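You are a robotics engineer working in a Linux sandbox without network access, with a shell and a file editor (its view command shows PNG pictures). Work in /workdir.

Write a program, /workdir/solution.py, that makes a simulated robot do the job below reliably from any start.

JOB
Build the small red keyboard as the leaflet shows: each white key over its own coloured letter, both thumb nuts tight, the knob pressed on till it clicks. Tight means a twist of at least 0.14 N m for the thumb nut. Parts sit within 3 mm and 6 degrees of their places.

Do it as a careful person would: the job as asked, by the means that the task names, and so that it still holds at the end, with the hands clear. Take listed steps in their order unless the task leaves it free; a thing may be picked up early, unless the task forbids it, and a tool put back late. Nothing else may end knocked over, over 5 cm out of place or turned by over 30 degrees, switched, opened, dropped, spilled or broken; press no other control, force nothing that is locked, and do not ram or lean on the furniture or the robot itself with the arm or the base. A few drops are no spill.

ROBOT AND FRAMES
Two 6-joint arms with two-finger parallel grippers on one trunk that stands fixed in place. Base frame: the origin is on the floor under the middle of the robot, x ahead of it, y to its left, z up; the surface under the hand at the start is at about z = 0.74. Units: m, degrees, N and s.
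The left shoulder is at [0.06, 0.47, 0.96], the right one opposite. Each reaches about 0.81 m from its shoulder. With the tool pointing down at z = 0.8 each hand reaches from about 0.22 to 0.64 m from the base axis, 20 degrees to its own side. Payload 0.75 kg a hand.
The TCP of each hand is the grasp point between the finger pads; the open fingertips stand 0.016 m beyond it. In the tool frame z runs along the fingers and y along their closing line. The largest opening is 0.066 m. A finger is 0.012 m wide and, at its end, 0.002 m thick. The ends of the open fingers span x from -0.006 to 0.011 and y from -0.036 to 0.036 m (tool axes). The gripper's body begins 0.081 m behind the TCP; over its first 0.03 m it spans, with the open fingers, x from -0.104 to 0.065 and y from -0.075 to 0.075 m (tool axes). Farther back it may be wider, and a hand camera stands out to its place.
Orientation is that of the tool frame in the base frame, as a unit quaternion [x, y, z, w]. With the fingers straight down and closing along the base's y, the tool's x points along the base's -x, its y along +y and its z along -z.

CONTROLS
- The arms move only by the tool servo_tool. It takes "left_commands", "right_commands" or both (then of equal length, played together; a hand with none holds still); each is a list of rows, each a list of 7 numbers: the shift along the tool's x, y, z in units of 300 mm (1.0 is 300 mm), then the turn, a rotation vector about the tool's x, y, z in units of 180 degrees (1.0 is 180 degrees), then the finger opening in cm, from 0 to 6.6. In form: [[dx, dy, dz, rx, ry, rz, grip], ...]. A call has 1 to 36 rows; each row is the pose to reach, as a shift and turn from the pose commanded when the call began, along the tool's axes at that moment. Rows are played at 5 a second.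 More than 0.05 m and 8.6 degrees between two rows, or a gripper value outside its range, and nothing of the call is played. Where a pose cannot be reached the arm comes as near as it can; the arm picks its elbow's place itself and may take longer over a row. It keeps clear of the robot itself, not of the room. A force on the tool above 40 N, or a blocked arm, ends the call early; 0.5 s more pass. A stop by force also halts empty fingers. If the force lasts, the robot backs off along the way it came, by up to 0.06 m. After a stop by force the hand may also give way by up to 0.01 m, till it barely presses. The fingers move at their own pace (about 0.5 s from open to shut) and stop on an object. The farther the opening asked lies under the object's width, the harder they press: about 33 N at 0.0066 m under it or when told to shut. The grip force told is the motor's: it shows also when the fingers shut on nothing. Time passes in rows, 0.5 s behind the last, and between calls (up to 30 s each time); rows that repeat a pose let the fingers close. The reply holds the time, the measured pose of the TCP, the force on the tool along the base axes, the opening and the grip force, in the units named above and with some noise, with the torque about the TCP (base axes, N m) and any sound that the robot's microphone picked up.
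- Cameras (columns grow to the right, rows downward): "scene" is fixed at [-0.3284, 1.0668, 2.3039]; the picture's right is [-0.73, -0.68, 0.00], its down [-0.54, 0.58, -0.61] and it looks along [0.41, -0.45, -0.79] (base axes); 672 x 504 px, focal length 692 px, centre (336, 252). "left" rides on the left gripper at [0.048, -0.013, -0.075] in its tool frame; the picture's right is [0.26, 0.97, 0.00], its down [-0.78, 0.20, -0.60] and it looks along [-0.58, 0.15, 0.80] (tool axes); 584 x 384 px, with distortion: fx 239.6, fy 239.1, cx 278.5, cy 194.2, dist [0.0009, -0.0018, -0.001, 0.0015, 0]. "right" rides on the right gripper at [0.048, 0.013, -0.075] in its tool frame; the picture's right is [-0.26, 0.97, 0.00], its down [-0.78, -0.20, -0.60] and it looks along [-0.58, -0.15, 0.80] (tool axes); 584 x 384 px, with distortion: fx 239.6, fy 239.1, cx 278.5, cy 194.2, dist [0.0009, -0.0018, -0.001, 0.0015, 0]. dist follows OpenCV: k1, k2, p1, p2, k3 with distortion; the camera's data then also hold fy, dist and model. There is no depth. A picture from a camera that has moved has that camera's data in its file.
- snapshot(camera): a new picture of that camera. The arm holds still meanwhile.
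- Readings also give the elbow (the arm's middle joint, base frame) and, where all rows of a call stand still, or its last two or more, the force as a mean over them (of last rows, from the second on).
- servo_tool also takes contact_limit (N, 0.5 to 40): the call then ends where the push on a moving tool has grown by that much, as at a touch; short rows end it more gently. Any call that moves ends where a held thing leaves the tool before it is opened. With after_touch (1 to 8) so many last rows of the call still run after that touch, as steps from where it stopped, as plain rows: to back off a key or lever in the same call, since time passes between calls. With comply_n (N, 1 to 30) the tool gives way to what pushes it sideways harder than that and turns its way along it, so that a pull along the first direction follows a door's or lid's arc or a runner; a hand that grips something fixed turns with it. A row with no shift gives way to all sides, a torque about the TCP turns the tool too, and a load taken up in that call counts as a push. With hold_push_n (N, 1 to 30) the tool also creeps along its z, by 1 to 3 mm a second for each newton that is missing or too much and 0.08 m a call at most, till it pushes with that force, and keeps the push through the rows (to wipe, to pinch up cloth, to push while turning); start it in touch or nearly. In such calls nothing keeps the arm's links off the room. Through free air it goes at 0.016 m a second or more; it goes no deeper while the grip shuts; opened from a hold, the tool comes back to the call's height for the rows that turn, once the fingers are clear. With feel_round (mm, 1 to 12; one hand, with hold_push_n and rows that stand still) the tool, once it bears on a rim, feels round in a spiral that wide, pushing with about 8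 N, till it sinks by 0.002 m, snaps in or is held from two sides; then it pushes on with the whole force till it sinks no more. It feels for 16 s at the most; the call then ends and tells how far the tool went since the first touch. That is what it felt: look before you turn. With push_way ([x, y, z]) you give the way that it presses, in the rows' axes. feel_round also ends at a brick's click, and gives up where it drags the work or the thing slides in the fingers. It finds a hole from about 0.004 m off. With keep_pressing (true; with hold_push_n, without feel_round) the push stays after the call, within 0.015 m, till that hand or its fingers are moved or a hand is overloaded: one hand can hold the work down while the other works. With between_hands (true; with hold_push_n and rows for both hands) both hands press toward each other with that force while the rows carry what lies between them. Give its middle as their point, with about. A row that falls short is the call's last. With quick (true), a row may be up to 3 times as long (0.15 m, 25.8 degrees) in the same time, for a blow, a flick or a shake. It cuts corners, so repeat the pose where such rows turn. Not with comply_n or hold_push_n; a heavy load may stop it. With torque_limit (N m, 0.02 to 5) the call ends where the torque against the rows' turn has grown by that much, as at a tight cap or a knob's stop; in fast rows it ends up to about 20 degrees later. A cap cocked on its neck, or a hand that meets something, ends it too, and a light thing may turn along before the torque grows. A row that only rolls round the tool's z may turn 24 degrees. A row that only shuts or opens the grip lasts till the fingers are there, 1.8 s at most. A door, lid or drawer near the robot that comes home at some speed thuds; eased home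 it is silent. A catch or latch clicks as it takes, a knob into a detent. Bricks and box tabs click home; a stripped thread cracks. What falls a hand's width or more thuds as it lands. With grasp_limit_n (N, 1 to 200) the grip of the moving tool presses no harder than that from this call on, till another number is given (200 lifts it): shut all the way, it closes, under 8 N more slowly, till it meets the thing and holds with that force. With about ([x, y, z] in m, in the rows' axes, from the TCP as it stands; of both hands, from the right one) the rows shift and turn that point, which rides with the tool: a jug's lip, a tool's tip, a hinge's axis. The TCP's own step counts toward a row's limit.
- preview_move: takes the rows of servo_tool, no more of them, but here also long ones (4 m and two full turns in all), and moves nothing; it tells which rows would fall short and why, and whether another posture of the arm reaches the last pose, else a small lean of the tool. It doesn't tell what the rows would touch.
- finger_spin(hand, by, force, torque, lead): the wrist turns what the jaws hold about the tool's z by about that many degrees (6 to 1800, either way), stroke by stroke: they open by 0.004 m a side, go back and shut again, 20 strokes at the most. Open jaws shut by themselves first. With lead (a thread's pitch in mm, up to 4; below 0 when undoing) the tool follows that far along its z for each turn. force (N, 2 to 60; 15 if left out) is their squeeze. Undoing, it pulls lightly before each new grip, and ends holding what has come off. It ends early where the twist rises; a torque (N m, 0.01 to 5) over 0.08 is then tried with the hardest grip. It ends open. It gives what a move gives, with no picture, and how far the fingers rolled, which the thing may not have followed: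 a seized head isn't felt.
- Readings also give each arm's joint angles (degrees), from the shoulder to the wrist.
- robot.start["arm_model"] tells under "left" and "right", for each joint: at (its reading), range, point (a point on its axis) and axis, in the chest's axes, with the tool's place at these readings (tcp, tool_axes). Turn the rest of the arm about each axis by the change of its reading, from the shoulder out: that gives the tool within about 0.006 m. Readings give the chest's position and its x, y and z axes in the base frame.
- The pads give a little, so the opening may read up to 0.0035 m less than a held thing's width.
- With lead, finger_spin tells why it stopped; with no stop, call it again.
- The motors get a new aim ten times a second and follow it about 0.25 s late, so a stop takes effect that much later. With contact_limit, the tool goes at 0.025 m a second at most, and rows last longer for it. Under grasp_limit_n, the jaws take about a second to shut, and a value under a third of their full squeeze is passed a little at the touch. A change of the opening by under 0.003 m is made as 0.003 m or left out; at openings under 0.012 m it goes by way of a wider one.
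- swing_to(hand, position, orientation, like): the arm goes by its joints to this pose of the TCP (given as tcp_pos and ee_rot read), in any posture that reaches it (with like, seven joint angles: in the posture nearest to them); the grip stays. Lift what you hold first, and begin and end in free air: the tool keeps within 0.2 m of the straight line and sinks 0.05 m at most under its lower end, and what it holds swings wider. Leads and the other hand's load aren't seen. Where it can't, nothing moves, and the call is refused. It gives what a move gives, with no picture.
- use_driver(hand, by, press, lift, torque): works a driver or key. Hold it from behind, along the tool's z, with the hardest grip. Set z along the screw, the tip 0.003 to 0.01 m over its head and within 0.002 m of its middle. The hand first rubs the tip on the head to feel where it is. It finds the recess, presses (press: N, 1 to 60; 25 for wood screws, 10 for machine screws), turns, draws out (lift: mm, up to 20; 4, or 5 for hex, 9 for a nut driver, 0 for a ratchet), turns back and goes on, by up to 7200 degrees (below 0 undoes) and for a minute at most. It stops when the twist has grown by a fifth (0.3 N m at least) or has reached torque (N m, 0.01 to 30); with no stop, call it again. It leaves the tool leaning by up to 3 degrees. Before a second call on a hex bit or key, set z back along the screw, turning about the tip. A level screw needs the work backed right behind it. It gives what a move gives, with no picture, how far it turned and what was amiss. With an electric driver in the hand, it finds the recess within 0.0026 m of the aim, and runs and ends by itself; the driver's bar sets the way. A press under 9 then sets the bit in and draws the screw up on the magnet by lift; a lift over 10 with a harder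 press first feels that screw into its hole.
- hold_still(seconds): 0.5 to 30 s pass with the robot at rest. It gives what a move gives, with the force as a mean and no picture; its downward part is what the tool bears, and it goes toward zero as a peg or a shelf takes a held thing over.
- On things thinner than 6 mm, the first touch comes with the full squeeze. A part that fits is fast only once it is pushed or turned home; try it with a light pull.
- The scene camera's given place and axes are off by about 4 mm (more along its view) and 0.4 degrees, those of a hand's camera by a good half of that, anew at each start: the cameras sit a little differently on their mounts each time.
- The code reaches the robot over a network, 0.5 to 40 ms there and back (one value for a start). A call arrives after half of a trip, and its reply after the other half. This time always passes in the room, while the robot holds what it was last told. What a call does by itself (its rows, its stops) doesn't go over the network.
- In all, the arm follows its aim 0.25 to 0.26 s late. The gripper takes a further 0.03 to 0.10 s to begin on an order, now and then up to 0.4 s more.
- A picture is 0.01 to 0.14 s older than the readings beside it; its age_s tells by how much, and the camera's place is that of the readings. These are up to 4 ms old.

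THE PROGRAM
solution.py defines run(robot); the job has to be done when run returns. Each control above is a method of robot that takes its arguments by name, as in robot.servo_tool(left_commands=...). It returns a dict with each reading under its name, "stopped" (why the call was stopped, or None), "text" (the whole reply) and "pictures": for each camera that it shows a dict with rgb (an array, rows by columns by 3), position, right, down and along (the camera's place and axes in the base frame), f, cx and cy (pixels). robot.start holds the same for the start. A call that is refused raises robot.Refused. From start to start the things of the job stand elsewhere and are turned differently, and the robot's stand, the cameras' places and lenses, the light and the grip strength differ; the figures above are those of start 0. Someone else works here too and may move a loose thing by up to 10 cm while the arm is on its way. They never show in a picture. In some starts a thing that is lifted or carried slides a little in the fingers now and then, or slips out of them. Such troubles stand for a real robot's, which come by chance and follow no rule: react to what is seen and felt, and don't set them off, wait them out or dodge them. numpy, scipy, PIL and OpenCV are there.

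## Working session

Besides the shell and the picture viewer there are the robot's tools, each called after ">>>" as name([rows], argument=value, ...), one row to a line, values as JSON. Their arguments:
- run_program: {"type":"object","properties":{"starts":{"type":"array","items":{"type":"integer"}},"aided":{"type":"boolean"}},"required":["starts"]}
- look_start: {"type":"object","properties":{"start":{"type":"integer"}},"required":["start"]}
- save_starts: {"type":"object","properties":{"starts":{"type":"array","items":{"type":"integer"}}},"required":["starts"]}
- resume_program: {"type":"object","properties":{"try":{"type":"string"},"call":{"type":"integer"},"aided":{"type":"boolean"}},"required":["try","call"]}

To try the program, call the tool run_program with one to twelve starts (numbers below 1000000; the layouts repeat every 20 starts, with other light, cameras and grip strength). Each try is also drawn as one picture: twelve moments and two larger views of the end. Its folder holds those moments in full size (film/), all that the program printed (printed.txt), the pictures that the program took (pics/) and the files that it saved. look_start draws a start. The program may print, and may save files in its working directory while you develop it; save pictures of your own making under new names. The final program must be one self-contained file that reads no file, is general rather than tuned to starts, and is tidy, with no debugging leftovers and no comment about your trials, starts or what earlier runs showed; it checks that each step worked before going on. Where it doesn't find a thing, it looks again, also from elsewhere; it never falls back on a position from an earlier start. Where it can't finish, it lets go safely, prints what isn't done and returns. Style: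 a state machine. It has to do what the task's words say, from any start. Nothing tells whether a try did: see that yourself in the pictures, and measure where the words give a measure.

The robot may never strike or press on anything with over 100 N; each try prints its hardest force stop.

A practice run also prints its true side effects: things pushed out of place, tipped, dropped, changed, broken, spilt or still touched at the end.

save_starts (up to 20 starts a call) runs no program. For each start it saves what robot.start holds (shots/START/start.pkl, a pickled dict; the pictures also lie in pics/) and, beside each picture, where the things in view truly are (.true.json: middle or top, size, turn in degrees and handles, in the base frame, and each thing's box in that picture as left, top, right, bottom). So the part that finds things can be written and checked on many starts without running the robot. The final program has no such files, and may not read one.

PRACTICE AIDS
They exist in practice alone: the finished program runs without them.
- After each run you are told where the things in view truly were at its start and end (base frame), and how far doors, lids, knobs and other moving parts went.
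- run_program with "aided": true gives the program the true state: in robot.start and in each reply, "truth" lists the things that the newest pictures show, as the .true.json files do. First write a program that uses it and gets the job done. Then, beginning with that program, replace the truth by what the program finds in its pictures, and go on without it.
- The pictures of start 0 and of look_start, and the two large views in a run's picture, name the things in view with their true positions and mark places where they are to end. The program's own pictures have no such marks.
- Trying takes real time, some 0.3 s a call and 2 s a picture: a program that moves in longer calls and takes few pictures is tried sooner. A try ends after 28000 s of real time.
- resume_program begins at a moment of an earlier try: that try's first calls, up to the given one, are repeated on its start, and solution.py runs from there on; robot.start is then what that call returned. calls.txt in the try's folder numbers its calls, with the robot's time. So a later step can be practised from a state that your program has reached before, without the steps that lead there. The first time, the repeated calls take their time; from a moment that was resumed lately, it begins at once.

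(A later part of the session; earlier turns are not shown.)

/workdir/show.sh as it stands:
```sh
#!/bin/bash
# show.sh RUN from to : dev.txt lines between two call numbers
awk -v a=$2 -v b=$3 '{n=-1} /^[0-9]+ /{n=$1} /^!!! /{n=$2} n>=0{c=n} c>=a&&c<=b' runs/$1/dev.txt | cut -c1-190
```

```bash
cd /workdir; cat src/80_builder.py
```

```text
# ---------------------------------------------------------------------------
# The job, as a state machine: each state is a method that gives the next one.
# ---------------------------------------------------------------------------

class Step:
    """A part's seat in the case's frame and the holes that lead it there.

    At `over` the seat the holes are just clear of their pins; the fingertips have to stay `tips` over it.
    """

    def __init__(self, name, kind, seat, holes, over, tips=0.0):
        self.name, self.kind, self.seat, self.holes, self.over, self.tips = name, kind, seat, holes, over, tips


STEPS = (
    [Step(f'white key {note}', note, shift(x, -20, BED), [(sum(TAILS[note]) / 2, 56.5, 0), (0, -35.5, 0)], 22.5, 22)
     for note, x in WHITE_PLACES.items()]
    + [Step(f'black key {number}', 'black', shift(x, 5, BED), [(0, 31.5, 0), (0, -26.5, 0)], 22.5, 22.5)
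       for number, x in enumerate(BLACK_PLACES, 1)]
    + [Step('rail', 'rail', shift(0, PIN_ROW, DECK) @ turn(Z, 90), [(0, STUD_SPAN, 0), (0, -STUD_SPAN, 0)], 26, 13)]
    + [Step(f'{side} thumb nut', 'nut', shift(x, PIN_ROW, DECK + 14), [(0, 0, 0)], 11.3)
       for side, x in (('left', -STUD_SPAN), ('right', STUD_SPAN))]
    + [Step('knob', 'knob', shift(*SHAFT, 39.5), [(0, 0, 0)], 11.3)])

PADS = shift(z=12)
ON_PINS = stiffness([0.2, 0.3, 4], [3, 0.4, 0.25])
WOUND_BACK, STROKE, THREAD, ROUND_NUT = 125.0, 285.0, 5.0, 40.0
TIGHT, TIGHT_MARGIN, TOO_TIGHT, TIGHTENINGS = 0.14, 0.03, 0.45, 5
ENTRY, SLOT_AIMS = 8.0, ((-1.0, 0.4), (-0.4, 0.8), (-1.4, 0.2), (0.3, 0.4))
TROUBLES_PER_STEP, SEARCHES = 14, 6


class Builder:
    def __init__(self, robot):
        self.bench, self.steps = Bench(robot), list(STEPS)
        self.mishaps = (Trouble, robot.Refused, ValueError, cv2.error)
        self.part = self.plan = self.origin = self.focus = self.yaw = self.picture = None
        self.failed, self.unsure = [], []
        self.troubles = self.misses = self.searches = self.rounds = 0
        self.resume = self.calibrate

    def run(self):
        state = self.calibrate
        while state:
            try:
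                state = state()
            except self.mishaps as trouble:
                self.troubles += 1
                print(f'{state.__name__}: {trouble}')
                state = self.recover if self.troubles < TROUBLES_PER_STEP + 4 else self.give_up
        undone = [f'{step.name} (on, but not found tight)' for step in self.unsure] + [step.name for step in self.steps]
        print('Not done: ' + ', '.join(undone) if undone else 'The keyboard is built.')

    @property
    def step(self):
        return self.steps[0]

    # Getting to know the bench

    def calibrate(self):
        bench = self.bench
        if not bench.sightings:
            bench.sight_case(bench.left.look())
        for arm in bench.arms:
            for picture in bench.tour(arm, CASE_VIEWS[arm.side]):
                bench.sight_case(picture)
            if sum(sighting.picture.arm is arm for sighting in bench.sightings) < 2:
                raise Trouble(f'the {arm.side} camera does not make out the case')
        self.resume = self.survey
        return self.survey

    def survey(self):
        bench = self.bench
        areas = bench.side_areas(0)
        bench.sight_keys(areas)
        bench.take_stock(areas)
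        bench.find_boards(areas)
        bench.look_closer(areas)
        self.resume = self.draw_near
        return self.draw_near

    def draw_near(self):
        """Pull the case by its front lip if the left arm cannot get over its far stud."""
        bench, arm = self.bench, self.bench.left
        far_stud = shift(STUD_SPAN, PIN_ROW, 100) @ DOWN
        pull = next((pull for pull in range(44) if arm.chain.spare_reach(bench.case.pose @ shift(y=-pull) @ far_stud) > 22), 44)
        self.resume = self.choose
        if pull:
            lip = bench.case.pose @ shift(0, -93.35, BED + 1.5) @ turn(Z, 180) @ DOWN @ shift(*-TIP)
            arm.opening = 24
            bench.travel(arm, shift(z=30) @ lip)
            arm.settle(shift(z=8) @ lip, [TIP], 1)
            arm.move(lip, pace=3, learn=0)
            arm.grip(0)
            arm.move(shift(*-pull * bench.case.pose[:3, 1]) @ lip, pace=3, learn=0)
            arm.relax()
            arm.grip(20)
            bench.find_case_again()
        return self.choose

    def search(self):
        """Look for missing parts: near where one was last, then everywhere, and again from other sides."""
        bench = self.bench
        if self.searches == SEARCHES:
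            print(f'{self.step.name}: not found')
            return self.finish
        yaw = (0, 60, -60)[self.searches // 2]
        if self.searches % 2 == 0 and self.focus is not None:
            areas = [bench.area_round(self.focus, yaw)]
        else:
            areas = bench.side_areas(yaw)
            bench.find_boards(areas)
            areas.append(bench.area_round(bench.case.middle, yaw))
        self.searches += 1
        for area in areas:
            bench.revise(*area)
        bench.look_closer([(pictures, centre + up * Z, span) for pictures, centre, span in areas for up in (0, 27, 42)])
        return self.choose

    # Fetching a part

    def plan_for(self, part):
        return Planner(self.bench, part, self.step.seat, self.failed).best()

    def from_seat(self):
        """From the part's middle to where that is to be."""
        return self.part.middle - apply(self.bench.case.pose @ self.step.seat, self.part.body.centre)

    def choose(self):
        """Take the next part; one that lies on the case comes before others of its kind."""
        if not self.steps or self.troubles >= TROUBLES_PER_STEP:
            return self.finish
        parts = [thing for thing in self.bench.loose if thing.kind == self.step.kind]
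        parts = list(filter(self.bench.on_case, parts)) or parts
        for self.part in sorted(parts, key=lambda part: (part is not self.part, -part.middle[1])):
            if np.linalg.norm(self.from_seat() * (1, 1, 0.4 if self.step.kind == 'nut' else 1)) < 4:
                return self.find_nut if self.step.kind == 'nut' else self.check
            self.plan = self.plan_for(self.part)
            if self.plan:
                return self.inspect
        if not parts:
            return self.search
        print(f'{self.step.name}: no way to grip it')
        return self.forget_part()

    def forget_part(self):
        self.focus, self.resume = self.part.middle, self.choose
        self.bench.things.remove(self.part)
        self.bench.doubted.append(self.part)
        return self.search

    def inspect(self):
        """Look at the part from near by, and plan anew from what is seen."""
        bench, part = self.bench, self.part
        pictures, found = bench.examine(self.plan.arm, part, 175)
        if found.score < BELIEVABLE:
            return self.forget_part()
        part.pose = found.pose
        for other in bench.loose:
            if other is not part and np.linalg.norm(other.middle - part.middle) < 90:
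                found = best_reading(pictures, other, bench.scene(other), bench.ground, False)
                other.pose = found.pose if found.score > 0.5 else other.pose
        self.plan = self.plan_for(part)
        return self.pick if self.plan else self.choose

    def pick(self):
        bench, part, arm, grasp = self.bench, self.part, self.plan.arm, self.plan.grasp
        part.pose = part.pose @ self.plan.symmetry
        tips = apply(part.pose @ grasp.tool, TIP)
        clear = Relief(bench.case.middle, bench.scene()).highest(tips, grasp.opening / 2 + 12) - tips[2] + 5
        arm.opening = grasp.opening
        bench.travel(arm, shift(z=max(clear + 12, HOVER)) @ part.pose @ grasp.tool)
        found = fit_part([arm.look()], part.kind, part.pose, bench.scene(part), stiffness([3, 3, 1], [0.7, 0.7, 1.5]))
        if found.score < 0.3:
            bench.rise(arm)
            self.failed.append(grasp)
            return self.forget_part()
        planned, part.pose = part.pose, found.pose
        if apart(planned, part.pose)[1] > 90:
            raise Trouble('the part lies the other way up')
        goal = part.pose @ grasp.tool
        self.failed.append(grasp)
        arm.settle(shift(z=clear) @ goal, [TIP], 0.7)
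        arm.move(goal, pace=3, learn=0.8)
        if arm.tool[2, 3] > goal[2, 3] + 1.5:
            arm.move(goal, pace=1, learn=0)
        if arm.tool[2, 3] > goal[2, 3] + 3:
            raise Trouble('the fingers do not get down beside the part')
        self.resume = self.forget_part
        self.close_on_part(arm, grasp)
        self.failed.pop()
        self.resume, self.origin, self.misses, self.searches = self.choose, part.pose, 0, 0
        arm.move(shift(z=clear + 5) @ arm.tool, pace=6)
        return self.carry_on()

    def close_on_part(self, arm, grasp):
        arm.grip(0, grasp_limit_n=200)
        if not -4 < arm.gap - grasp.width < 7:
            raise Trouble('the fingers have not closed on the part')
        arm.load, arm.held = self.part, inverse(grasp.tool)
        arm.held[[0, 2], 3] = (inverse(arm.tool) @ self.part.pose)[[0, 2], 3]

    def carry_on(self):
        return self.align if self.plan.rest is None else self.hand_over if self.plan.onward else self.set_down

    def see_load(self, arm):
        """Find from a new picture how the part sits in the fingers; tells whether it could be made out."""
        picture, part = arm.look(), arm.load
        self.picture, leeway = picture, stiffness([3, 0.7, 3], [2, 1 if part.kind == 'knob' else 4, 1.2])

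        def fitted(along=0.0, deeper=0.0, pitch=0.0):
            in_pads = shift(along, 0, deeper) @ turn(Y, pitch) @ inverse(PADS) @ arm.held
            return fit([picture], part.body, picture.tool @ PADS @ in_pads, carried(leeway, in_pads), self.bench.scene(part), 20)

        found = fitted()
        if found.score < 0.68:
            slid = [fitted(*slide) for slide in product((-8, 0, 8), (0, 6), range(-40, 41, 10))]
            found = max([found] + slid, key=lambda other: other.score * min(1, other.extent / 25) + 0.05 * (other is found))
        if found.score > 0.5:
            arm.held, part.pose = inverse(picture.tool) @ found.pose, found.pose
        return found.score > 0.5

    def let_go(self, arm, slack):
        arm.load = None
        arm.grip(arm.gap + 2 * slack)

    def hand_over(self):
        """Hold the part out in the air, and take it by its top with the other hand."""
        bench, part, onward = self.bench, self.part, self.plan.onward
        giver, taker, grasp = self.plan.arm, onward.arm, onward.grasp
        bench.travel(giver, self.plan.rest @ self.plan.grasp.tool)
        self.see_load(giver)
        taker.opening = grasp.opening
        taker.move(part.pose @ grasp.tool @ shift(z=-BACK_OFF))
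        found = fit([taker.look()], part.body, part.pose, stiffness(4, 2), [(finger_body(giver.gap), giver.tool)], 20)
        if found.score < 0.4:
            raise Trouble('the part is not to be seen in the other hand')
        taker.move(found.pose @ grasp.tool @ shift(z=-25), pace=6)
        taker.move(found.pose @ grasp.tool @ shift(z=2 * self.misses), pace=3, learn=0)
        part.pose = found.pose
        self.close_on_part(taker, grasp)
        self.plan, self.origin, self.misses = onward, onward.rest, 0
        self.let_go(giver, 7)
        bench.get_clear(giver)
        return self.set_down

    def set_down(self):
        """Lay the held part down, with the fingertips clear of the ground."""
        bench, arm, part, rest = self.bench, self.plan.arm, self.part, self.plan.rest
        planned = rest @ self.plan.grasp.tool
        bench.travel(arm, bench.raised(arm, planned, HOVER + 10))
        self.see_load(arm)
        goal = rest @ inverse(arm.held) if arm.reaches(rest @ inverse(arm.held)) else planned
        lowest = apply(goal, np.vstack([apply(arm.held, part.body.corners), TIP + 2 * Z]))[:, 2].min()
        goal = shift(z=apply(rest, part.body.corners)[:, 2].min() - lowest + 0.3) @ goal
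        arm.move(bench.raised(arm, goal, 25), pace=8)
        with suppress(Stopped):
            arm.move(goal, pace=3, learn=0)
        self.let_go(arm, (self.plan.grasp.opening - self.plan.grasp.width) / 2)
        part.pose, self.troubles = rest, self.troubles + 1
        arm.move(bench.raised(arm, arm.tool, part.top - apply(arm.tool, TIP)[2] + 8), pace=5)
        return self.choose

    # Building a part in

    def goal(self, height):
        """The tool's pose that holds the part so far over its seat; each try aims a little otherwise at a narrow slot."""
        arm = self.bench.left
        aim = SLOT_AIMS[self.misses] if self.step.kind == 'black' and height > ENTRY else (0, 0)
        T = self.bench.case.pose @ shift(*aim, height) @ self.step.seat
        if self.step.kind in ROUND:
            T = T @ turn(Z, self.yaw)
        return T @ inverse(arm.held)

    def align(self):
        """Bring the held part to rest just over its pins."""
        bench, arm, step = self.bench, self.bench.left, self.step
        if step.kind in ROUND:
            self.yaw = 0.0
            T = self.goal(step.over)
            self.yaw = wrapped(heading(arm.rolled(T, WOUND_BACK if step.kind == 'nut' else 55)[:3, 0]) - heading(T[:3, 0]))
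        bench.travel(arm, self.goal(step.over + 14))
        if not self.see_load(arm) or degrees_between(arm.held[:3, 2], -Z) > (7 if step.kind in ROUND else 12):
            raise Trouble('the part does not sit in the fingers as it should')
        if not bench.follow_case(self.picture):
            bench.find_case_again()
            raise Trouble('the case was not where it had been')
        arm.settle(self.goal(step.over), apply(arm.held, step.holes), 0.45)
        return {'nut': self.thread, 'knob': self.press}.get(step.kind, self.insert)

    def off_seat(self, height=0.0):
        """How far the worst of the part's holes is beside and above a place over its seat."""
        seat = self.bench.case.pose @ shift(z=height) @ self.step.seat
        off = apply(self.part.pose, self.step.holes) - apply(seat, self.step.holes)
        return np.linalg.norm(off[:, :2], axis=1).max(), off[:, 2].max()

    def seen_on_pins(self, height, within):
        return self.see_load(self.bench.left) and max(self.off_seat(height)) < within

    def withdraw(self):
        arm = self.bench.left
        arm.move(self.bench.raised(arm, arm.tool, 25), pace=6)
        return self.check

    def insert(self):
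        arm = self.bench.left
        height = max(1.0, self.step.tips - apply(inverse(arm.held), TIP)[2])
        arm.move(self.goal(self.step.over - ENTRY), pace=1.6, learn=0)
        if self.off_seat(self.step.over - ENTRY)[1] > 2.5:
            raise Trouble('the part has not found its way in')
        arm.move(self.goal(height), pace=1.6, learn=0)
        if not self.seen_on_pins(height, 3.5):
            raise Trouble('the part has not gone onto its pins')
        self.let_go(arm, 3)
        self.part.pose = self.bench.case.pose @ self.step.seat
        return self.withdraw

    def seen_in_seat(self, within):
        """Look at a slant whether the part sits on its pins, at most so far over its seat."""
        bench, arm, part = self.bench, self.bench.left, self.part
        arm.opening = FULLY_OPEN
        for yaw in (-60, 50, -90) if part.kind in NOTES + ('black',) else (0, 50, -50):
            picture = bench.look_at(arm, apply(bench.case.pose @ self.step.seat, part.body.centre), yaw, -15, 170)
            bench.follow_case(picture)
            found = fit([picture], part.body, bench.case.pose @ self.step.seat, ON_PINS, bench.scene(part), 14)
            part.pose = found.pose
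            if found.score > 0.55 and self.off_seat()[0] < 3 and -3 < self.off_seat()[1] < within:
                return True
        self.troubles += 1
        print(f'{self.step.name}: not seen in its seat')
        return False

    def check(self):
        if not self.seen_in_seat(2.5 if self.step.kind in ROUND else 4.2):
            return self.forget_part()
        self.part.seat = self.steps.pop(0).seat
        self.bench.place_case(self.bench.case.pose)
        self.failed, self.resume = [], self.choose
        self.troubles = self.searches = self.rounds = 0
        return self.choose

    def press(self):
        """Push the knob onto its shaft till it clicks."""
        arm = self.bench.left
        arm.move(self.goal(6.5), pace=1, learn=0)
        clicked = any(self.off_seat()[0] < 4 and arm.push(force) for force in (10, 16, 22))
        arm.relax()
        self.see_load(arm)
        if self.off_seat()[0] > 4 or (not clicked and self.off_seat()[1] > 1.5):
            raise Trouble('the knob has not clicked')
        self.let_go(arm, 6)
        return self.withdraw

    # The thumb nuts

    def round_nut(self, roll, deeper=0.0):
        """The tool's pose round the nut on its stud, with the nut so far from the tool's axis toward the pads' middle."""
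        nut = self.bench.case.pose @ self.step.seat
        return self.bench.left.rolled(nut @ shift(z=6) @ DOWN @ shift(*-TIP), roll) @ shift(x=-deeper)

    def get_round_nut(self, roll, deeper):
        """Wind the open fingers to a reading of the last joint and centre them on the nut, clear of the rail."""
        arm, goal = self.bench.left, self.round_nut(roll, deeper)
        for _ in range(3):
            if arm.tool[2, 3] < goal[2, 3] - 3:
                arm.nudge(shift(z=goal[2, 3] - arm.tool[2, 3]) @ arm.tool)
        arm.roll_to(roll)
        for within in (1.7, 2.6, 2.9, 3.2, 3.5, 3.8):
            if np.linalg.norm(apply(arm.tool, TIP) - apply(goal, TIP)) < within:
                return
            arm.nudge(goal)
        raise Trouble('the fingers do not come to rest round the nut')

    def stroke(self, start, deeper, degrees, pace, torque):
        """Grip the nut with the last joint at start, turn it and let go; tells whether the twist rose by so much."""
        arm = self.bench.left
        self.get_round_nut(start, deeper)
        arm.grip(0)
        stopped = arm.gap > 17 and not arm.roll(degrees, pace, torque_limit=torque)
        if arm.gap < 17:
            raise Trouble('the nut is not between the fingers')
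        arm.grip(ROUND_NUT)
        return stopped

    def thread(self):
        """Set the nut on its stud and give it the first turn, in which it finds the thread."""
        arm = self.bench.left
        arm.move(self.goal(THREAD - 1), pace=1, learn=0)
        arm.roll(STROKE, 8.2, torque_limit=0.1)
        if not self.seen_on_pins(THREAD - 0.5, 2.4):
            arm.roll_to(WOUND_BACK)
            raise Trouble('the nut has not found its thread')
        arm.load, self.part.seat, self.resume = None, self.step.seat, self.find_nut
        arm.grip(ROUND_NUT)
        return self.run_down

    def find_nut(self):
        """Look whether the nut is on its stud, and bring the open fingers round it again."""
        arm = self.bench.left
        self.bench.find_case_again()
        if not self.seen_in_seat(THREAD + 3):
            return self.forget_part()
        self.part.seat, self.resume = self.step.seat, self.find_nut
        goal, arm.opening = self.round_nut(WOUND_BACK), ROUND_NUT
        self.bench.travel(arm, shift(z=30) @ goal)
        arm.settle(shift(z=17) @ goal, [TIP], 0.8)
        arm.move(goal, pace=3, learn=0)
        return self.run_down

    def run_down(self):
        """Spin the nut down its stud till the twist rises."""
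        if not any(self.stroke(WOUND_BACK, 0, STROKE, 8.2, 0.07) for _ in range(11)):
            raise Trouble('the nut does not come to a stop')
        return self.tighten

    def tighten(self):
        """Turn the nut in short strokes till the pads slip, and try its twist.

        The hand springs back after a stop, so a plain stroke comes last.
        """
        self.bench.follow_case(self.bench.left.look())
        for start in (-110, -70, -30, 10):
            self.stroke(start, 2.5, 15, 1.5, TOO_TIGHT)
        twist, self.rounds = TIGHT + TIGHT_MARGIN / 2 ** self.rounds, self.rounds + 1
        if not any(self.stroke(start, 2.5, 24, 1.5, twist) for start in (50, 85)):
            if self.rounds < TIGHTENINGS:
                raise Trouble('the nut is not tight yet')
            self.unsure += [self.step] * (self.step not in self.unsure)
        self.stroke(120, 2.5, 12, 1.5, TOO_TIGHT)
        return self.withdraw

    # Ending

    def recover(self):
        """After a trouble: get clear, and go on with what is still in the hand or look what has become of it."""
        bench, giving_up = self.bench, self.troubles >= TROUBLES_PER_STEP
        for arm in sorted(bench.arms, key=lambda arm: arm.load is not None):
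            lost = arm.load and arm.gap < EMPTY_GAP
            if lost or (not arm.load and arm.opening == 0):
                self.let_go(arm, 5)
            bench.get_clear(arm)
            if lost and np.linalg.norm(self.from_seat()[:2]) < 30:
                return self.find_nut if self.step.kind == 'nut' else self.check
            if lost:
                return self.forget_part()
            if arm.load:
                self.misses += 1
                if self.misses >= len(SLOT_AIMS) or giving_up:
                    self.plan.rest, self.plan.onward = self.origin, None
                return self.carry_on()
        return self.finish if giving_up else self.resume

    def give_up(self):
        """Lower what a hand still holds onto what is under it, let go and get clear."""
        bench = self.bench
        for arm in bench.arms:
            with suppress(*self.mishaps):
                if arm.load:
                    under = Relief(bench.case.middle, bench.scene(arm.load) + scene_of(bench.boards))
                    arm.move(shift(z=under.highest(arm.load.middle, 40) - arm.load.bottom + 2) @ arm.tool, pace=4, learn=0)
            with suppress(*self.mishaps):
                self.let_go(arm, 5)
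                bench.rise(arm)

    def finish(self):
        for arm in self.bench.arms:
            self.bench.park(arm)


def run(robot):
    Builder(robot).run()
```

```bash
cd /workdir; cat src/60_bench.py src/47_detect.py
```

```text
# ---------------------------------------------------------------------------
# The bench: what is known to lie where, and how the hands get about over it.
# ---------------------------------------------------------------------------

TIP = np.array([0, 0, 16.0])
PALM = np.array([(x, y, z) for x in np.linspace(-104, 65, 8) for y in np.linspace(-75, 75, 7) for z in (-81,)]
                + rectangle(-104, 65, -75, 75, -110) + rectangle(-104, 65, -75, 75, -140) + rectangle(25, 65, -35, 35, -60))
KIT = Counter(NOTES + ('black',) * 5 + ('rail', 'nut', 'nut', 'knob'))

# Views: a point in the case's frame, the hand's yaw and tilt, and the camera's distance.
CASE_VIEWS = {
    'left': [((0, -20), 0, 5, 260), ((0, -20), 30, 15, 230), ((-20, 0), 65, 20, 200), ((0, -20), 0, 30, 190),
             ((0, -20), -20, -20, 190), ((20, 0), -80, -10, 200), ((0, 0), -60, 30, 190), ((-50, -40), 0, 0, 160),
             ((50, -40), 0, 0, 160)],
    'right': [((40, -20), 60, -20, 340), ((40, -20), 100, -20, 320), ((70, -30), 70, -40, 260), ((70, -30), 20, -10, 340)]}
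SIDE_POINTS = np.array([(200, -70), (200, 60), (315, 70), (430, 60), (430, -70), (315, -70)])
ROLLED_VIEWS = [((300, 10), *wish) for wish in ((-60, 25, 200), (70, -20, 190), (150, 10, 200), (0, -20, 160))]


class Bench:
    def __init__(self, robot):
        self.left, self.right = self.arms = Arm(robot, 'left'), Arm(robot, 'right')
        self.case = Thing('case', shift(420, self.left.tool[1, 3], TABLE) @ turn(Z, -90))
        self.things, self.boards, self.sightings, self.doubted = [], [], [], []

    @property
    def loose(self):
        return [thing for thing in self.things if thing.seat is None]

    def other(self, arm):
        return self.right if arm is self.left else self.left

    def scene(self, without=None):
        return scene_of(thing for thing in self.things + [self.case] if thing is not without)

    def place_case(self, T):
        self.case.pose = T
        for thing in self.things:
            thing.pose = thing.pose if thing.seat is None else T @ thing.seat

    def on_boards(self, points):
        inside = np.zeros(points.shape[:-1], bool)
        for board in self.boards:
            inside |= (np.abs(apply(inverse(board.pose), points)[..., :2]) < board.body.high[:2]).all(-1)
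        return inside

    def on_case(self, thing):
        return (np.abs(apply(inverse(self.case.pose), thing.middle)[:2]) < self.case.body.high[:2]).all()

    def ground(self, point):
        return TABLE + BOARD * (self.on_boards(point) or not self.boards)

    # Getting about

    def overreach(self, poses):
        """How far the palm gets into the room behind the kit, where the leaflet leans."""
        points = apply_each(poses.reshape(-1, 4, 4), PALM)
        return (points[..., 0] - self.case.pose[0, 3] - 120 - 0.3 * (points[..., 2] - TABLE)).max(1).clip(0)

    def lacking_height(self, arm, T):
        """How far the hand at T, with its load, is under the height at which it clears everything."""
        points = np.vstack([PALM, TIP] + ([apply(arm.held, arm.load.body.corners)] if arm.load else []))
        highest = max(thing.top for thing in self.things + [self.case] if thing not in (self.left.load, self.right.load))
        return highest + 30 - apply(T, points)[:, 2].min()

    def raised(self, arm, T, height):
        """A pose so much higher, drawn in as far as the arm's reach asks."""
        T = shift(z=max(0.0, height)) @ T
        return shift(*unit(T[:3, 3] - arm.chain.shoulder) * min(0.0, 1.2 * (arm.chain.spare_reach(T) - 6))) @ T

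    def rise(self, arm):
        if self.lacking_height(arm, arm.tool) > 10:
            arm.move(self.raised(arm, arm.tool, self.lacking_height(arm, arm.tool) + 3), pace=12)

    def get_clear(self, arm):
        """Go up from the table, or back from what the other hand holds."""
        if self.other(arm).load and apart(arm.tool, self.other(arm).tool)[0] < 130:
            arm.move(arm.tool @ shift(z=-BACK_OFF), pace=6)
        self.rise(arm)

    def park(self, arm):
        side = np.sign(arm.chain.shoulder[1])
        if side * arm.tool[1, 3] < 380:
            self.cross(arm, shift(340, 430 * side, 950) @ DOWN)

    def cross(self, arm, T):
        """Go up, over everything, and down to a pose."""
        self.rise(arm)
        halfway = pose(between(arm.tool, T, 0.5), T[:3, 3]) if arm.tool[:3, 2] @ T[:3, 2] < 0.9 else T
        height = max(self.lacking_height(arm, T), self.lacking_height(arm, halfway))
        arm.move(self.raised(arm, T, height), pace=24 if arm.load else 32)
        if height > 2:
            arm.move(T, pace=12)

    def travel(self, arm, T):
        """Go to a pose, with the other arm out of the way."""
        if abs(T[1, 3] - self.other(arm).tool[1, 3]) < 450:
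            self.park(self.other(arm))
        self.cross(arm, T)

    # Looking

    def view(self, arm, target, yaw=0.0, tilt=0.0, distance=180.0):
        """The viewpoint on a target that is nearest to the wished one and safe to reach; or None."""
        changes = product(range(-180, 180, 20), range(-50, 31, 10), (1, 1.25, 1.5))
        for more_yaw, more_tilt, farther in sorted(changes, key=lambda c: abs(c[0]) / 30 + abs(c[1]) / 10 + 6 * c[2]):
            T = arm.viewpoint(target, yaw + more_yaw, tilt + more_tilt, distance * farther)
            if (-50 < tilt + more_tilt < 35 and arm.chain.spare_reach(T) > 7 and self.lacking_height(arm, T) < 10
                    and not self.overreach(T) and arm.posture(T) is not None):
                return T
        return None

    def look_at(self, arm, target, *wish):
        """A picture of a target; from where the hand is, if it can get to no better place."""
        T = self.view(arm, target, *wish)
        if T is not None:
            self.travel(arm, T)
        return arm.look()

    def tour(self, arm, views):
        for point, *wish in views:
            yield self.look_at(arm, apply(self.case.pose, (*point, 18)), *wish)

    def nearest_arm(self, point):
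        return min(self.arms, key=lambda arm: np.linalg.norm(arm.chain.shoulder - point))

    def sight_case(self, picture):
        """Search a picture for the case, and let what is found improve the calibration."""
        first = not self.sightings
        found = None if first else find_case(picture, [self.case.pose])
        found = found or find_case(picture, level_guesses([picture], self.case, *((200, 32) if first else (60, 8))))
        found = found or find_case(picture, aim_guesses(picture, self.case.pose))
        if found:
            self.case.pose = found.pose if first else self.case.pose
            self.sightings = calibrate(self.arms, self.sightings + [Sighting(picture, self.case, found)])

    def sight_keys(self, areas):
        """Let the white keys, which lie far from the case, improve the calibration."""
        pictures = [picture for area in areas for picture in area[0]]
        keys, sightings = detect(areas, NOTES, [self.case], self.ground), []
        for key in keys:
            others = scene_of(thing for thing in keys + [self.case] if thing is not key)
            for picture in best_views(pictures, key.body, key.pose, 7):
                found = fit([picture], key.body, key.pose, stiffness(6, 2), others, 14)
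                sightings += [Sighting(picture, key, found)] * int(found.score > 0.7 and found.extent > 45)
        calibrate(self.arms, self.sightings + sightings)
        for picture in pictures:
            picture.arm.placed(picture)

    def side_areas(self, yaw):
        """Pictures of the table on both sides of the case."""
        areas = []
        for arm, side in zip(self.arms, (-1, 1)):
            views = [(point, yaw, 10, 220) for point in SIDE_POINTS * (side, 1)] + ROLLED_VIEWS * (side > 0)
            areas.append((list(self.tour(arm, views)), apply(self.case.pose, (320 * side, 0, BOARD)), 220))
        return areas

    def area_round(self, point, yaw):
        """Pictures of the surroundings of a point."""
        arm, centre = self.nearest_arm(point), np.r_[point[:2], TABLE + BOARD]
        return [self.look_at(arm, centre + (x, y, 10), yaw + more, 10, 220)
                for x, y, more in ((-50, 0, 0), (40, 60, 30), (40, -60, -30))], centre, 150

    def find_boards(self, areas):
        boards = []
        for pictures, centre, _ in areas:
            board = Thing('board', levelled(pose(self.case.pose, centre)))
            fits = [fit(pictures, board.body, T, stiffness([10, 10, 1], [0.3, 0.3, 3]), self.scene(), 12)
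                    for T in level_guesses(pictures, board, 100, 28)]
            best = max(fits, key=lambda found: found.score)
            boards += [Thing('board', levelled(best.pose))] * int(best.score > 0.4)
        self.boards = max(boards, self.boards, key=len)

    def missing(self):
        return list((KIT - Counter(thing.kind for thing in self.things)).elements())

    def take_stock(self, areas):
        self.things += detect(areas, self.missing(), self.things + [self.case], self.ground)

    def examine(self, arm, part, distance):
        """Pictures of a part from near by, and its fit in them; in doubt it is searched for anew, however it lies."""
        def read():
            return best_reading(pictures, part, scene, self.ground, True)

        def beyond_doubt():
            return (found.score > (CONVINCING if part.kind in ROUND else 0.58) and upright(found.pose)
                    and sunk(Thing(part.kind, found.pose), self.ground) < 4)

        arm.opening, scene = FULLY_OPEN, self.scene(part)
        pictures = [self.look_at(arm, part.middle, 0, 5, distance)]
        found = read()
        if not beyond_doubt():
            top = found.pose[:3, 2]
            wishes = [(heading(top), -15), (heading(-top), -15)] if on_its_side(found.pose) else [(70, 15)]
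            pictures += [self.look_at(arm, part.middle, *wish, distance) for wish in wishes]
            found = read()
        if beyond_doubt():
            return pictures, found
        others = [thing for thing in self.things + [self.case] if thing is not part]
        spot = np.r_[part.middle[:2], max(part.bottom, self.ground(part.middle))]
        readings = [found] + [rival for rival, _ in suspects([(pictures, spot, 30)], [part.kind], others, self.ground, True)]
        best = max(readings, key=lambda one: one.score)
        if part.kind not in ROUND and best.score < 0.65:
            readings.append(tumbled_reading(pictures, Thing(part.kind, best.pose), scene, self.ground))
        return pictures, max(readings, key=lambda one: one.score + 0.06 * ((one is found) + upright(one.pose)))

    def look_closer(self, areas):
        """Examine what may be the missing parts, however they lie, and take the most convincing for each."""
        def promise(option):
            return option[0].score - 0.1 * sum(map(option[1].overlaps, self.doubted))

        for kind in self.missing():
            options = suspects(areas, [kind], self.things + [self.case], self.ground, True)
            examined, best = [], Fit(None, score=BELIEVABLE)
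            for reading, suspect in sorted(options, key=promise, reverse=True):
                if reading.score > FAINT and best.score < PLAIN and len(examined) < 4 and not any(map(suspect.overlaps, examined)):
                    found = self.examine(self.nearest_arm(suspect.middle), suspect, 200)[1]
                    self.doubted += [suspect] * int(found.score < PLAIN)
                    examined, best = examined + [suspect], max(best, found, key=lambda one: one.score)
            if best.pose is not None:
                self.things.append(Thing(kind, best.pose))

    def revise(self, pictures, centre, span):
        """Refit the loose parts round a point, and forget those that are not where they were."""
        for thing in [thing for thing in self.loose if np.linalg.norm(thing.middle - centre) < span]:
            found = best_reading(pictures, thing, self.scene(thing), self.ground, False)
            if found.score > BELIEVABLE:
                thing.pose = found.pose
            elif found.extent > 12:
                self.things.remove(thing)

    def follow_case(self, picture):
        """Refit the case, with what is built into it, in a near picture; tells whether it is where it was."""
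        built = [piece.moved(thing.seat) for thing in self.things if thing.seat is not None for piece in thing.body.pieces]
        found = fit([picture], Body(self.case.body.pieces + built), levelled(self.case.pose),
                    stiffness([2, 2, 1], [0.05, 0.05, 0.7]), scene_of(self.loose), 8)
        if found.score > 0.55:
            self.place_case(found.pose)
        return found.score > 0.55

    def find_case_again(self):
        for view in CASE_VIEWS['left'][:3]:
            picture, = self.tour(self.left, [view])
            found = find_case(picture, level_guesses([picture], self.case, 120, 32), self.scene(self.case))
            if found:
                return self.place_case(levelled(found.pose))
        raise Trouble('the case is not to be seen')


# ---------------------------------------------------------------------------
# Finding the loose parts.
# ---------------------------------------------------------------------------

ATTITUDES = [turn(Y, roll) for roll in (0, 90, -90, 180)]
LYING, LEANING, TUMBLED = stiffness([6, 6, 2], [0.7, 0.7, 5]), stiffness(6, 6), stiffness(5, 15)
FAINT, BELIEVABLE, PLAIN, CONVINCING, UNSEEN_MARK = 0.2, 0.4, 0.53, 0.72, 0.85


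def upright(T):
    return T[2, 2] > 0.995


def on_its_side(T):
    return abs(T[2, 2]) < 0.5


def in_view(picture, points):
    """Which of some points lie in a picture, and not behind the hand."""
    pixels = picture.project(points)
    return picture.inside(pixels) & (picture.colours(pixels[None] / 4, picture.clear())[0] > 0.5)


def best_views(pictures, body, T, count):
    """The pictures that show most of a body, and that from nearest."""
    def worth(picture):
        return (in_view(picture, points) / np.linalg.norm(points - picture.eye, axis=1) ** 2).sum()

    points = apply(T, body.points[::4])
    return sorted(pictures, key=worth, reverse=True)[:count]


def standing_out(pictures, body, T, scene):
    """From 0 to 1: how cleanly a body's paint parts from the ground along its outline, unless known things explain it."""
    (cue, least), own = CUES[body.paint], PAINT_INDEX[body.paint]
    shades = cue(np.where(np.arange(len(PAINTS))[:, None] == PAINT_INDEX['sheen'], PAINTS['ebony'], PAINT_COLOURS))
    shares, counts = [0.0], [1.0]
    for picture in pictures:
        corners = picture.project(apply(T, body.corners))
        step = max(1.0, picture.focal[0] / np.linalg.norm(apply(T, body.centre) - picture.eye))
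        low, high = (np.clip(end, 0, picture.size - 1) for end in (corners.min(0) - 6 * step, corners.max(0) + 6 * step))
        if (high - low).min() < 8 * step:
            continue
        pixels = np.stack(np.meshgrid(*(np.arange(a, b, step) for a, b in zip(low, high))), -1)
        (distance, paint, normal, _), (depth, behind, _, _) = picture.drawn(pixels, [(body, T)]), picture.drawn(pixels, scene)
        shown = distance < depth
        inside = ~grown(~shown | (paint != own), 1) & ((normal[..., 2] > 0.5) | (body.paint != 'ivory'))
        rim = grown(shown, 5) & ~grown(shown | (behind == own) | (behind == PAINT_INDEX['finger']), 1)
        if min(inside.sum(), rim.sum()) > 20:
            values = cue(picture.colours(pixels))
            inner, outer = np.median(values[inside]), np.median(values[rim])
            level = inner - 0.5 * np.clip(inner - outer, least, 2 * least)
            unexplained = np.mean((behind[inside] == 0) | (shades[behind[inside]] < shades[own] - least))
            parted = max(0.0, (values[inside] > level).mean() + (values[rim] < level).mean() - 1)
            shares.append(parted ** (0.4 if body.paint == 'ebony' else 1) * min(1, unexplained / 0.6))
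            counts.append(inside.sum())
    return np.average(shares, weights=counts * np.add(shares, 0.1))


def top_tones(pictures, kind, T, points, scene):
    """For each picture: the tones at rows of points on a part's top, and which of them are in view."""
    points = apply(T, points)
    for picture in pictures:
        pixels, sight = picture.project(points), points - picture.eye
        reach = cast(picture.eye, unit(sight).reshape(-1, 3), [(BODIES[kind], T), *scene, *picture.hidden])[0]
        free = reach.reshape(pixels.shape[:2]) > np.linalg.norm(sight, axis=2) - 2
        yield tone(picture.colours(pixels)), free & picture.inside(pixels) & (unit(sight) @ T[:3, 2] < -0.25)


def hue_agreement(pictures, kind, T, scene):
    """From 0 to 1: how well a white key's disc has its note's hue."""
    rings = [circle(0, -53.5, 20.1, 6.2, 12), circle(0, -32, 20.1, 6.2, 12)]
    contrasts = [np.median(tones[0, free[0], 1:], axis=0) - np.median(tones[1, free[1], 1:], axis=0)
                 for tones, free in top_tones(pictures, kind, T, rings, scene) if free.sum(1).min() > 4]
    if not contrasts:
        return UNSEEN_MARK
    seen, expected = np.mean(contrasts, axis=0), (tone(np.array(PAINTS[kind])) - tone(np.array(PAINTS['ivory'])))[1:]
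    return np.exp(-(degrees_between(seen, expected) / 70) ** 2) * min(1, np.linalg.norm(seen) / 0.08)


def hole_agreement(pictures, kind, T, scene):
    """Up to 1: how plainly a black key shows the pin hole that tells its ends apart."""
    contrasts = []
    for tones, free in top_tones(pictures, kind, T, level_grid(np.array([0, 31.5, 20.1]), 7, 0.5), scene):
        if free[10:19, 10:19].all():
            patch = cv2.blur(tones, (4, 4))
            steps = [np.linalg.norm(patch - np.roll(patch, cells, axis), axis=2) for cells, axis in product((7, -7), (0, 1))]
            contrasts.append(np.min(steps, axis=0)[12:17, 9:20].max())
    return min(1, 0.55 + 1.8 * max(contrasts)) if contrasts else UNSEEN_MARK


def mark_agreement(pictures, kind, T, scene):
    test = hue_agreement if kind in NOTES else hole_agreement if kind == 'black' and not on_its_side(T) else None
    return test(pictures, kind, T, scene) if test else 1.0


def unevenness(pictures, T, scene):
    """How much the brightness wavers between the hole and the rim of an upright nut."""
    bends = [0.0]
    for tones, free in top_tones(pictures, 'nut', T, [circle(0, 0, 13, r, 36) for r in np.arange(4, 10.1, 0.5)], scene):
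        light = ndimage.gaussian_filter(tones[..., 0], (0.6, 1), mode=('nearest', 'wrap'))
        bends += list(np.abs(light[:-6] + light[6:] - 2 * light[3:-3])[free[:-6] & free[6:]])
    return np.percentile(bends, 90)


def right_way_up(pictures, T, scene):
    """A flat-lying nut's pose; its outline is the same either way up, but only one face is plain."""
    over = turned_about(BODIES['nut'].pieces[0].middle, turn(X, 180))
    T = T if T[2, 2] > 0 else T @ over
    return T @ over if unevenness(pictures, T, scene) > 0.2 else T


def fit_part(pictures, kind, guess, scene, prior, reach=16):
    """Fit a part in the best pictures; its score allows for its colours too. A dark gap differs from a black key in its ends."""
    body = BODIES[kind]
    pictures = best_views(pictures, body, guess, 3)
    found = fit(pictures, body, guess, prior, scene, reach)
    found.score *= (standing_out(pictures, body, found.pose, scene) * mark_agreement(pictures, kind, found.pose, scene)
                    * min(1, found.extent / 12, found.ends / 0.7 if kind == 'black' else 1))
    if kind == 'nut' and abs(found.pose[2, 2]) > 0.97:
        found.pose = right_way_up(pictures, found.pose, scene)
    return found


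def resting(kind, xy, height, turned):
    """The pose in which a part, so turned, has its middle over a point and its lowest corner at a height."""
    body = BODIES[kind]
    T = turned @ shift(*-body.centre)
    return shift(*xy, height - apply(T, body.corners)[:, 2].min()) @ T


def outlines(pictures, kind, attitude, centre, span, known, count):
    """The places on the level round a point that look most like a part, lying in some attitude, from above."""
    upright_round = kind in ROUND and abs(attitude[2, 2]) > 0.9
    angles = range(0, 360, 360 if upright_round else 20 if kind in ROUND else 5)
    poses = [resting(kind, centre[:2], centre[2], turn(Z, angle) @ attitude) for angle in angles]
    found = []
    for likeness, T in matches(pictures, BODIES[kind], poses, span, 2, scene_of(known)):
        rough = Thing(kind, T)
        if len(found) < count and likeness > 0.3 and not any(map(rough.overlaps, found)):
            found.append(rough)
    return found


def lookalikes(thing, score):
    """Other poses that a part which fits so well may have: a key's ends and a round part's sides can look alike."""
    if thing.kind == 'black' or (thing.kind in NOTES and on_its_side(thing.pose)):
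        return [(T, LYING) for T in turned_about_middle(thing.body, thing.pose, [180])]
    if thing.kind not in ROUND or (score > CONVINCING and upright(thing.pose)):
        return []
    tilts = [turn(Z, yaw) @ turn(Y, tilt) for tilt in (30, 60, 90, 120) for yaw in range(0, 360, 45)] + [turn(Y, 180)]
    return [(shift(*thing.middle) @ R @ shift(*-thing.body.centre), prior)
            for R, prior in [(np.eye(4), LYING)] + list(product(tilts, [TUMBLED]))]


def sunk(thing, ground):
    """How far a part seems to be under the table, or under the board that it lies flat on."""
    return (ground(thing.middle) if np.abs(thing.pose[2, :3]).max() > 0.993 else TABLE) - thing.bottom


def laid_flat(thing, ground):
    """A part's pose, turned flat onto a face if it is nearly so, and not under the ground."""
    axes = np.vstack([thing.pose[:3, :3].T, -thing.pose[:3, :3].T])
    up = axes[axes[:, 2].argmax()]
    T = turned_about(thing.middle, turned_onto(up, Z)) @ thing.pose if up[2] > 0.98 else thing.pose
    return shift(z=max(0.0, sunk(Thing(thing.kind, T), ground) - 2)) @ T


def best_reading(pictures, thing, scene, ground, doubting):
    """A part's best fit near its pose; simpler readings are preferred."""
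    def worth(found):
        return found.score + 0.08 * (thing.kind in ROUND and upright(found.pose))

    def fitted(T, prior):
        found = fit_part(pictures, thing.kind, T, scene, prior)
        found.score *= np.clip(1.5 - sunk(Thing(thing.kind, found.pose), ground) / 12, 0, 1)
        if prior is LYING and found.score > 0.2:
            leaning = fitted(found.pose, LEANING)
            return leaning if worth(leaning) > worth(found) + 0.04 else found
        return found

    best = fitted(laid_flat(thing, ground), LYING)
    return max([best] + [fitted(*other) for other in (lookalikes(thing, best.score) if doubting else [])], key=worth)


def wider_reading(pictures, thing, scene, ground):
    """A part's best fit up to a centimetre or two from its pose."""
    starts = [Thing(thing.kind, shift(x, y) @ thing.pose) for x, y in product((-10, 0, 10), repeat=2)]
    return max((best_reading(pictures, start, scene, ground, thing.kind == 'black') for start in starts),
               key=lambda found: found.score)


def tumbled_reading(pictures, thing, scene, ground):
    """A long part's best fit along its axis: either way round, sloping, and rolled to any angle."""
    along, fits = heading(thing.pose[:3, 1]) - 90, []
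    for end, slope, roll in product((0, 180), (-8, 8), range(0, 360, 30)):
        T = resting(thing.kind, thing.middle[:2], ground(thing.middle), turn(Z, along + end) @ turn(X, slope) @ turn(Y, roll))
        fits.append(fit_part(pictures, thing.kind, T, scene, TUMBLED))
    fits.sort(key=lambda found: -found.score)
    return max((best_reading(pictures, Thing(thing.kind, found.pose), scene, ground, False) for found in fits[:5]),
               key=lambda found: found.score)


def suspects(areas, kinds, known, ground, toppled):
    """Where in some areas (pictures, centre, span) parts of some kinds may lie beside the known things.

    Gives (fit, thing) for each, the best first.
    """
    scene, options = scene_of(known), []
    case = next(thing for thing in known if thing.kind == 'case')
    for kind, (pictures, centre, span) in product(dict.fromkeys(kinds), areas):
        doubting = kind == 'black' or (toppled and kind in ROUND)
        for attitude in ATTITUDES if toppled and kind not in ROUND else ATTITUDES[:1]:
            for rough in outlines(pictures, kind, attitude, centre, span, known, 6 + 2 * kinds.count(kind)):
                under = plan_view(apply(rough.pose, rough.body.core)[None], scene)[1]
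                height = max(ground(rough.middle), np.sort(under[0])[int(0.7 * under.size)])
                if abs(height - centre[2]) > 19 or abs(rough.middle[0] - case.middle[0]) > TABLE_DEPTH / 2:
                    continue
                for end in (0, 180) if kind == "C'" else (0,):
                    start = Thing(kind, resting(kind, rough.middle[:2], height, turn(Z, end) @ pose(rough.pose)))
                    if mark_agreement(pictures, kind, start.pose, scene) > 0.4:
                        options.append((best_reading(pictures, start, scene, ground, doubting), kind, pictures))
    scored = []
    options.sort(key=lambda option: -option[0].score - 0.15 * upright(option[0].pose))
    for rank, (found, kind, pictures) in enumerate(options):
        if rank < len(kinds) + 6 and 0.1 < found.score < 0.55:
            found = max(found, wider_reading(pictures, Thing(kind, found.pose), scene, ground), key=lambda one: one.score)
        shown = np.any([in_view(picture, apply(found.pose, BODIES[kind].points)) for picture in pictures], axis=0).mean()
        found.score *= min(1, shown / 0.8)
        scored.append((found, Thing(kind, found.pose)))
    return sorted((option for option in scored if not any(map(option[1].overlaps, known))), key=lambda option: -option[0].score)


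def detect(areas, wanted, known, ground):
    """The parts, of some kinds, that plainly lie upright in some areas."""
    found = []
    for paint in ('ivory', 'walnut', 'brass', 'ebony'):
        kinds = [kind for kind in wanted if BODIES[kind].paint == paint]
        for reading, thing in suspects(areas, kinds, known + found, ground, False):
            if reading.score > PLAIN and thing.kind in kinds and not any(map(thing.overlaps, found)):
                kinds.remove(thing.kind)
                found.append(thing)
    return found
```

```bash
cd /workdir; ./show.sh 035_start32 905 1005 | head -120
```

```text
!!! 912 pick: the part has slipped from the fingers
912 RECOVER
914 SEARCH
    forgot []
    [929] seen nut 0.80/34 [268.4  -6.7 746.3] [   0.1    0.2   15.5 -179.9    0.     0.1]
    [932] seen nut 0.83/71 [268.4  -6.7 746.3] [ 0.2  0.4 -0.4  0.1 -0.1 -0.2]
    closer 17 [('nut', [269, -6, 746], 0)] missing []
932 CHOOSE left thumb nut
    plan nut [268.6  -6.3 745.9] tilt 0 left cost 0.0 tips [0. 0. 4.] pitch 0 open 36 
932 INSPECT
    [937] seen nut 0.75/36 [268.6  -6.3 745.9] [ 0.1 -0.7 -0.7  0.   0.   0. ]
    plan nut [268.7  -7.  745.2] tilt 0 left cost 0.0 tips [0. 0. 4.] pitch 0 open 36 
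937 PICK
    [941] hover 0.69/38 [  -0.    -0.7   16.1 -180.     0.1   -0.1]
!!! 941 pick: the part lies the other way up
941 RECOVER
942 CHOOSE left thumb nut
    plan nut [268.2  -6.5 748.3] tilt 180 right cost 14.5 tips [0. 0. 8.] pitch 150 open 36 rest [321.5  -6.3 759.2] tilt 105
942 INSPECT
    [947] seen nut 0.82/37 [268.2  -6.5 748.3] [ 0.   0.2 -0.9  1.5 -0.2 45. ]
    [951] seen nut 0.82/76 [268.2  -6.5 748.3] [-0.4  0.  -0.4  0.9 -0.9 46.7]
    examined nut 0.82 [268.6  -6.3 748.7] tilt 179
    plan nut [268.6  -6.3 748.7] tilt 179 right cost 14.6 tips [0. 0. 8.] pitch 150 open 36 rest [321.5  -6.3 759.2] tilt 105
951 PICK
    [955] hover 0.84/36 [  0.   -0.5  15.6 179.9   0.   -0.2]
!!! 955 pick: the part lies the other way up
955 RECOVER
956 CHOOSE left thumb nut
    plan nut [269.1  -6.3 746.2] tilt 1 left cost 0.0 tips [0. 0. 4.] pitch 0 open 36 
956 INSPECT
    [962] seen nut 0.76/36 [269.1  -6.3 746.2] [ 0.6 -0.2 -1.  -0.9  0.6  0.1]
    plan nut [269.   -7.  745.2] tilt 0 left cost 0.0 tips [0. 0. 4.] pitch 0 open 36 
962 PICK
    [966] hover 0.71/38 [  0.3  -0.5  16.2 179.9  -0.1   0. ]
!!! 966 pick: the part lies the other way up
966 RECOVER
967 CHOOSE left thumb nut
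    plan nut [268.4  -6.8 748.4] tilt 180 right cost 14.5 tips [0. 0. 8.] pitch 150 open 36 rest [321.5  -6.3 759.2] tilt 105
967 INSPECT
    [972] seen nut 0.83/37 [268.4  -6.8 748.4] [-0.2  0.5 -0.2  2.5  0.5 43.2]
    [976] seen nut 0.82/76 [268.4  -6.8 748.4] [-0.4  0.5 -0.3  1.8 -0.8 44.9]
    examined nut 0.82 [268.6  -6.3 748.8] tilt 178
    plan nut [268.6  -6.3 748.8] tilt 178 right cost 14.6 tips [0. 0. 8.] pitch 150 open 36 rest [321.5  -6.3 759.2] tilt 105
976 PICK
!!! 978 pick: the right arm was stopped: out of reach
978 RECOVER
979 CHOOSE left thumb nut
    plan nut [268.6  -6.3 748.8] tilt 178 right cost 14.6 tips [0. 0. 8.] pitch 150 open 36 rest [321.5  -6.3 759.2] tilt 105
979 INSPECT
    [984] seen nut 0.83/36 [268.6  -6.3 748.8] [   2.5    2.3   17.1    2.  -168.    12.3]
    [988] seen nut 0.83/75 [268.6  -6.3 748.8] [   0.1    0.1   -0.    -1.2   -0.1 -136.1]
    examined nut 0.83 [268.8  -6.3 748.8] tilt 177
    plan nut [268.8  -6.3 748.8] tilt 177 left cost 14.6 tips [0. 0. 8.] pitch 150 open 36 rest [321.5  -3.7 759.2] tilt 105
988 PICK
    [994] hover 0.84/39 [  0.7  -0.1  15.9 179.7  -0.    0.1]
!!! 994 pick: the part lies the other way up
994 RECOVER
995 CHOOSE left thumb nut
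    plan nut [269.   -7.1 746. ] tilt 2 left cost 0.0 tips [0. 0. 4.] pitch 0 open 36 
995 INSPECT
    [999] seen nut 0.75/36 [269.   -7.1 746. ] [-0.1 -0.3 -0.6 -1.9  1.   0.2]
    plan nut [268.9  -7.1 745.3] tilt 0 left cost 0.0 tips [0. 0. 4.] pitch 0 open 36 
999 PICK
    [1003] hover 0.71/38 [   0.3   -1.    16.2 -180.     0.    -0. ]
!!! 1003 pick: the part lies the other way up
1003 RECOVER
1004 CHOOSE left thumb nut
    plan nut [268.2  -6.3 748.6] tilt 180 right cost 14.5 tips [0. 0. 8.] pitch 150 open 36 rest [321.5  -6.3 759.2] tilt 105
1004 INSPECT
    [1009] seen nut 0.82/38 [268.2  -6.3 748.6] [-0.1 -0.1 -0.6  2.2 -0.1 31.1]
    [1013] seen nut 0.83/76 [268.2  -6.3 748.6] [-0.2  0.1 -0.8  1.5 -1.4 31. ]
    examined nut 0.83 [268.5  -6.3 749.4] tilt 178
    plan nut [268.5  -6.3 749.4] tilt 178 right cost 14.6 tips [0. 0. 8.] pitch 150 open 36 rest [321.5  -6.3 759.2] tilt 105
```

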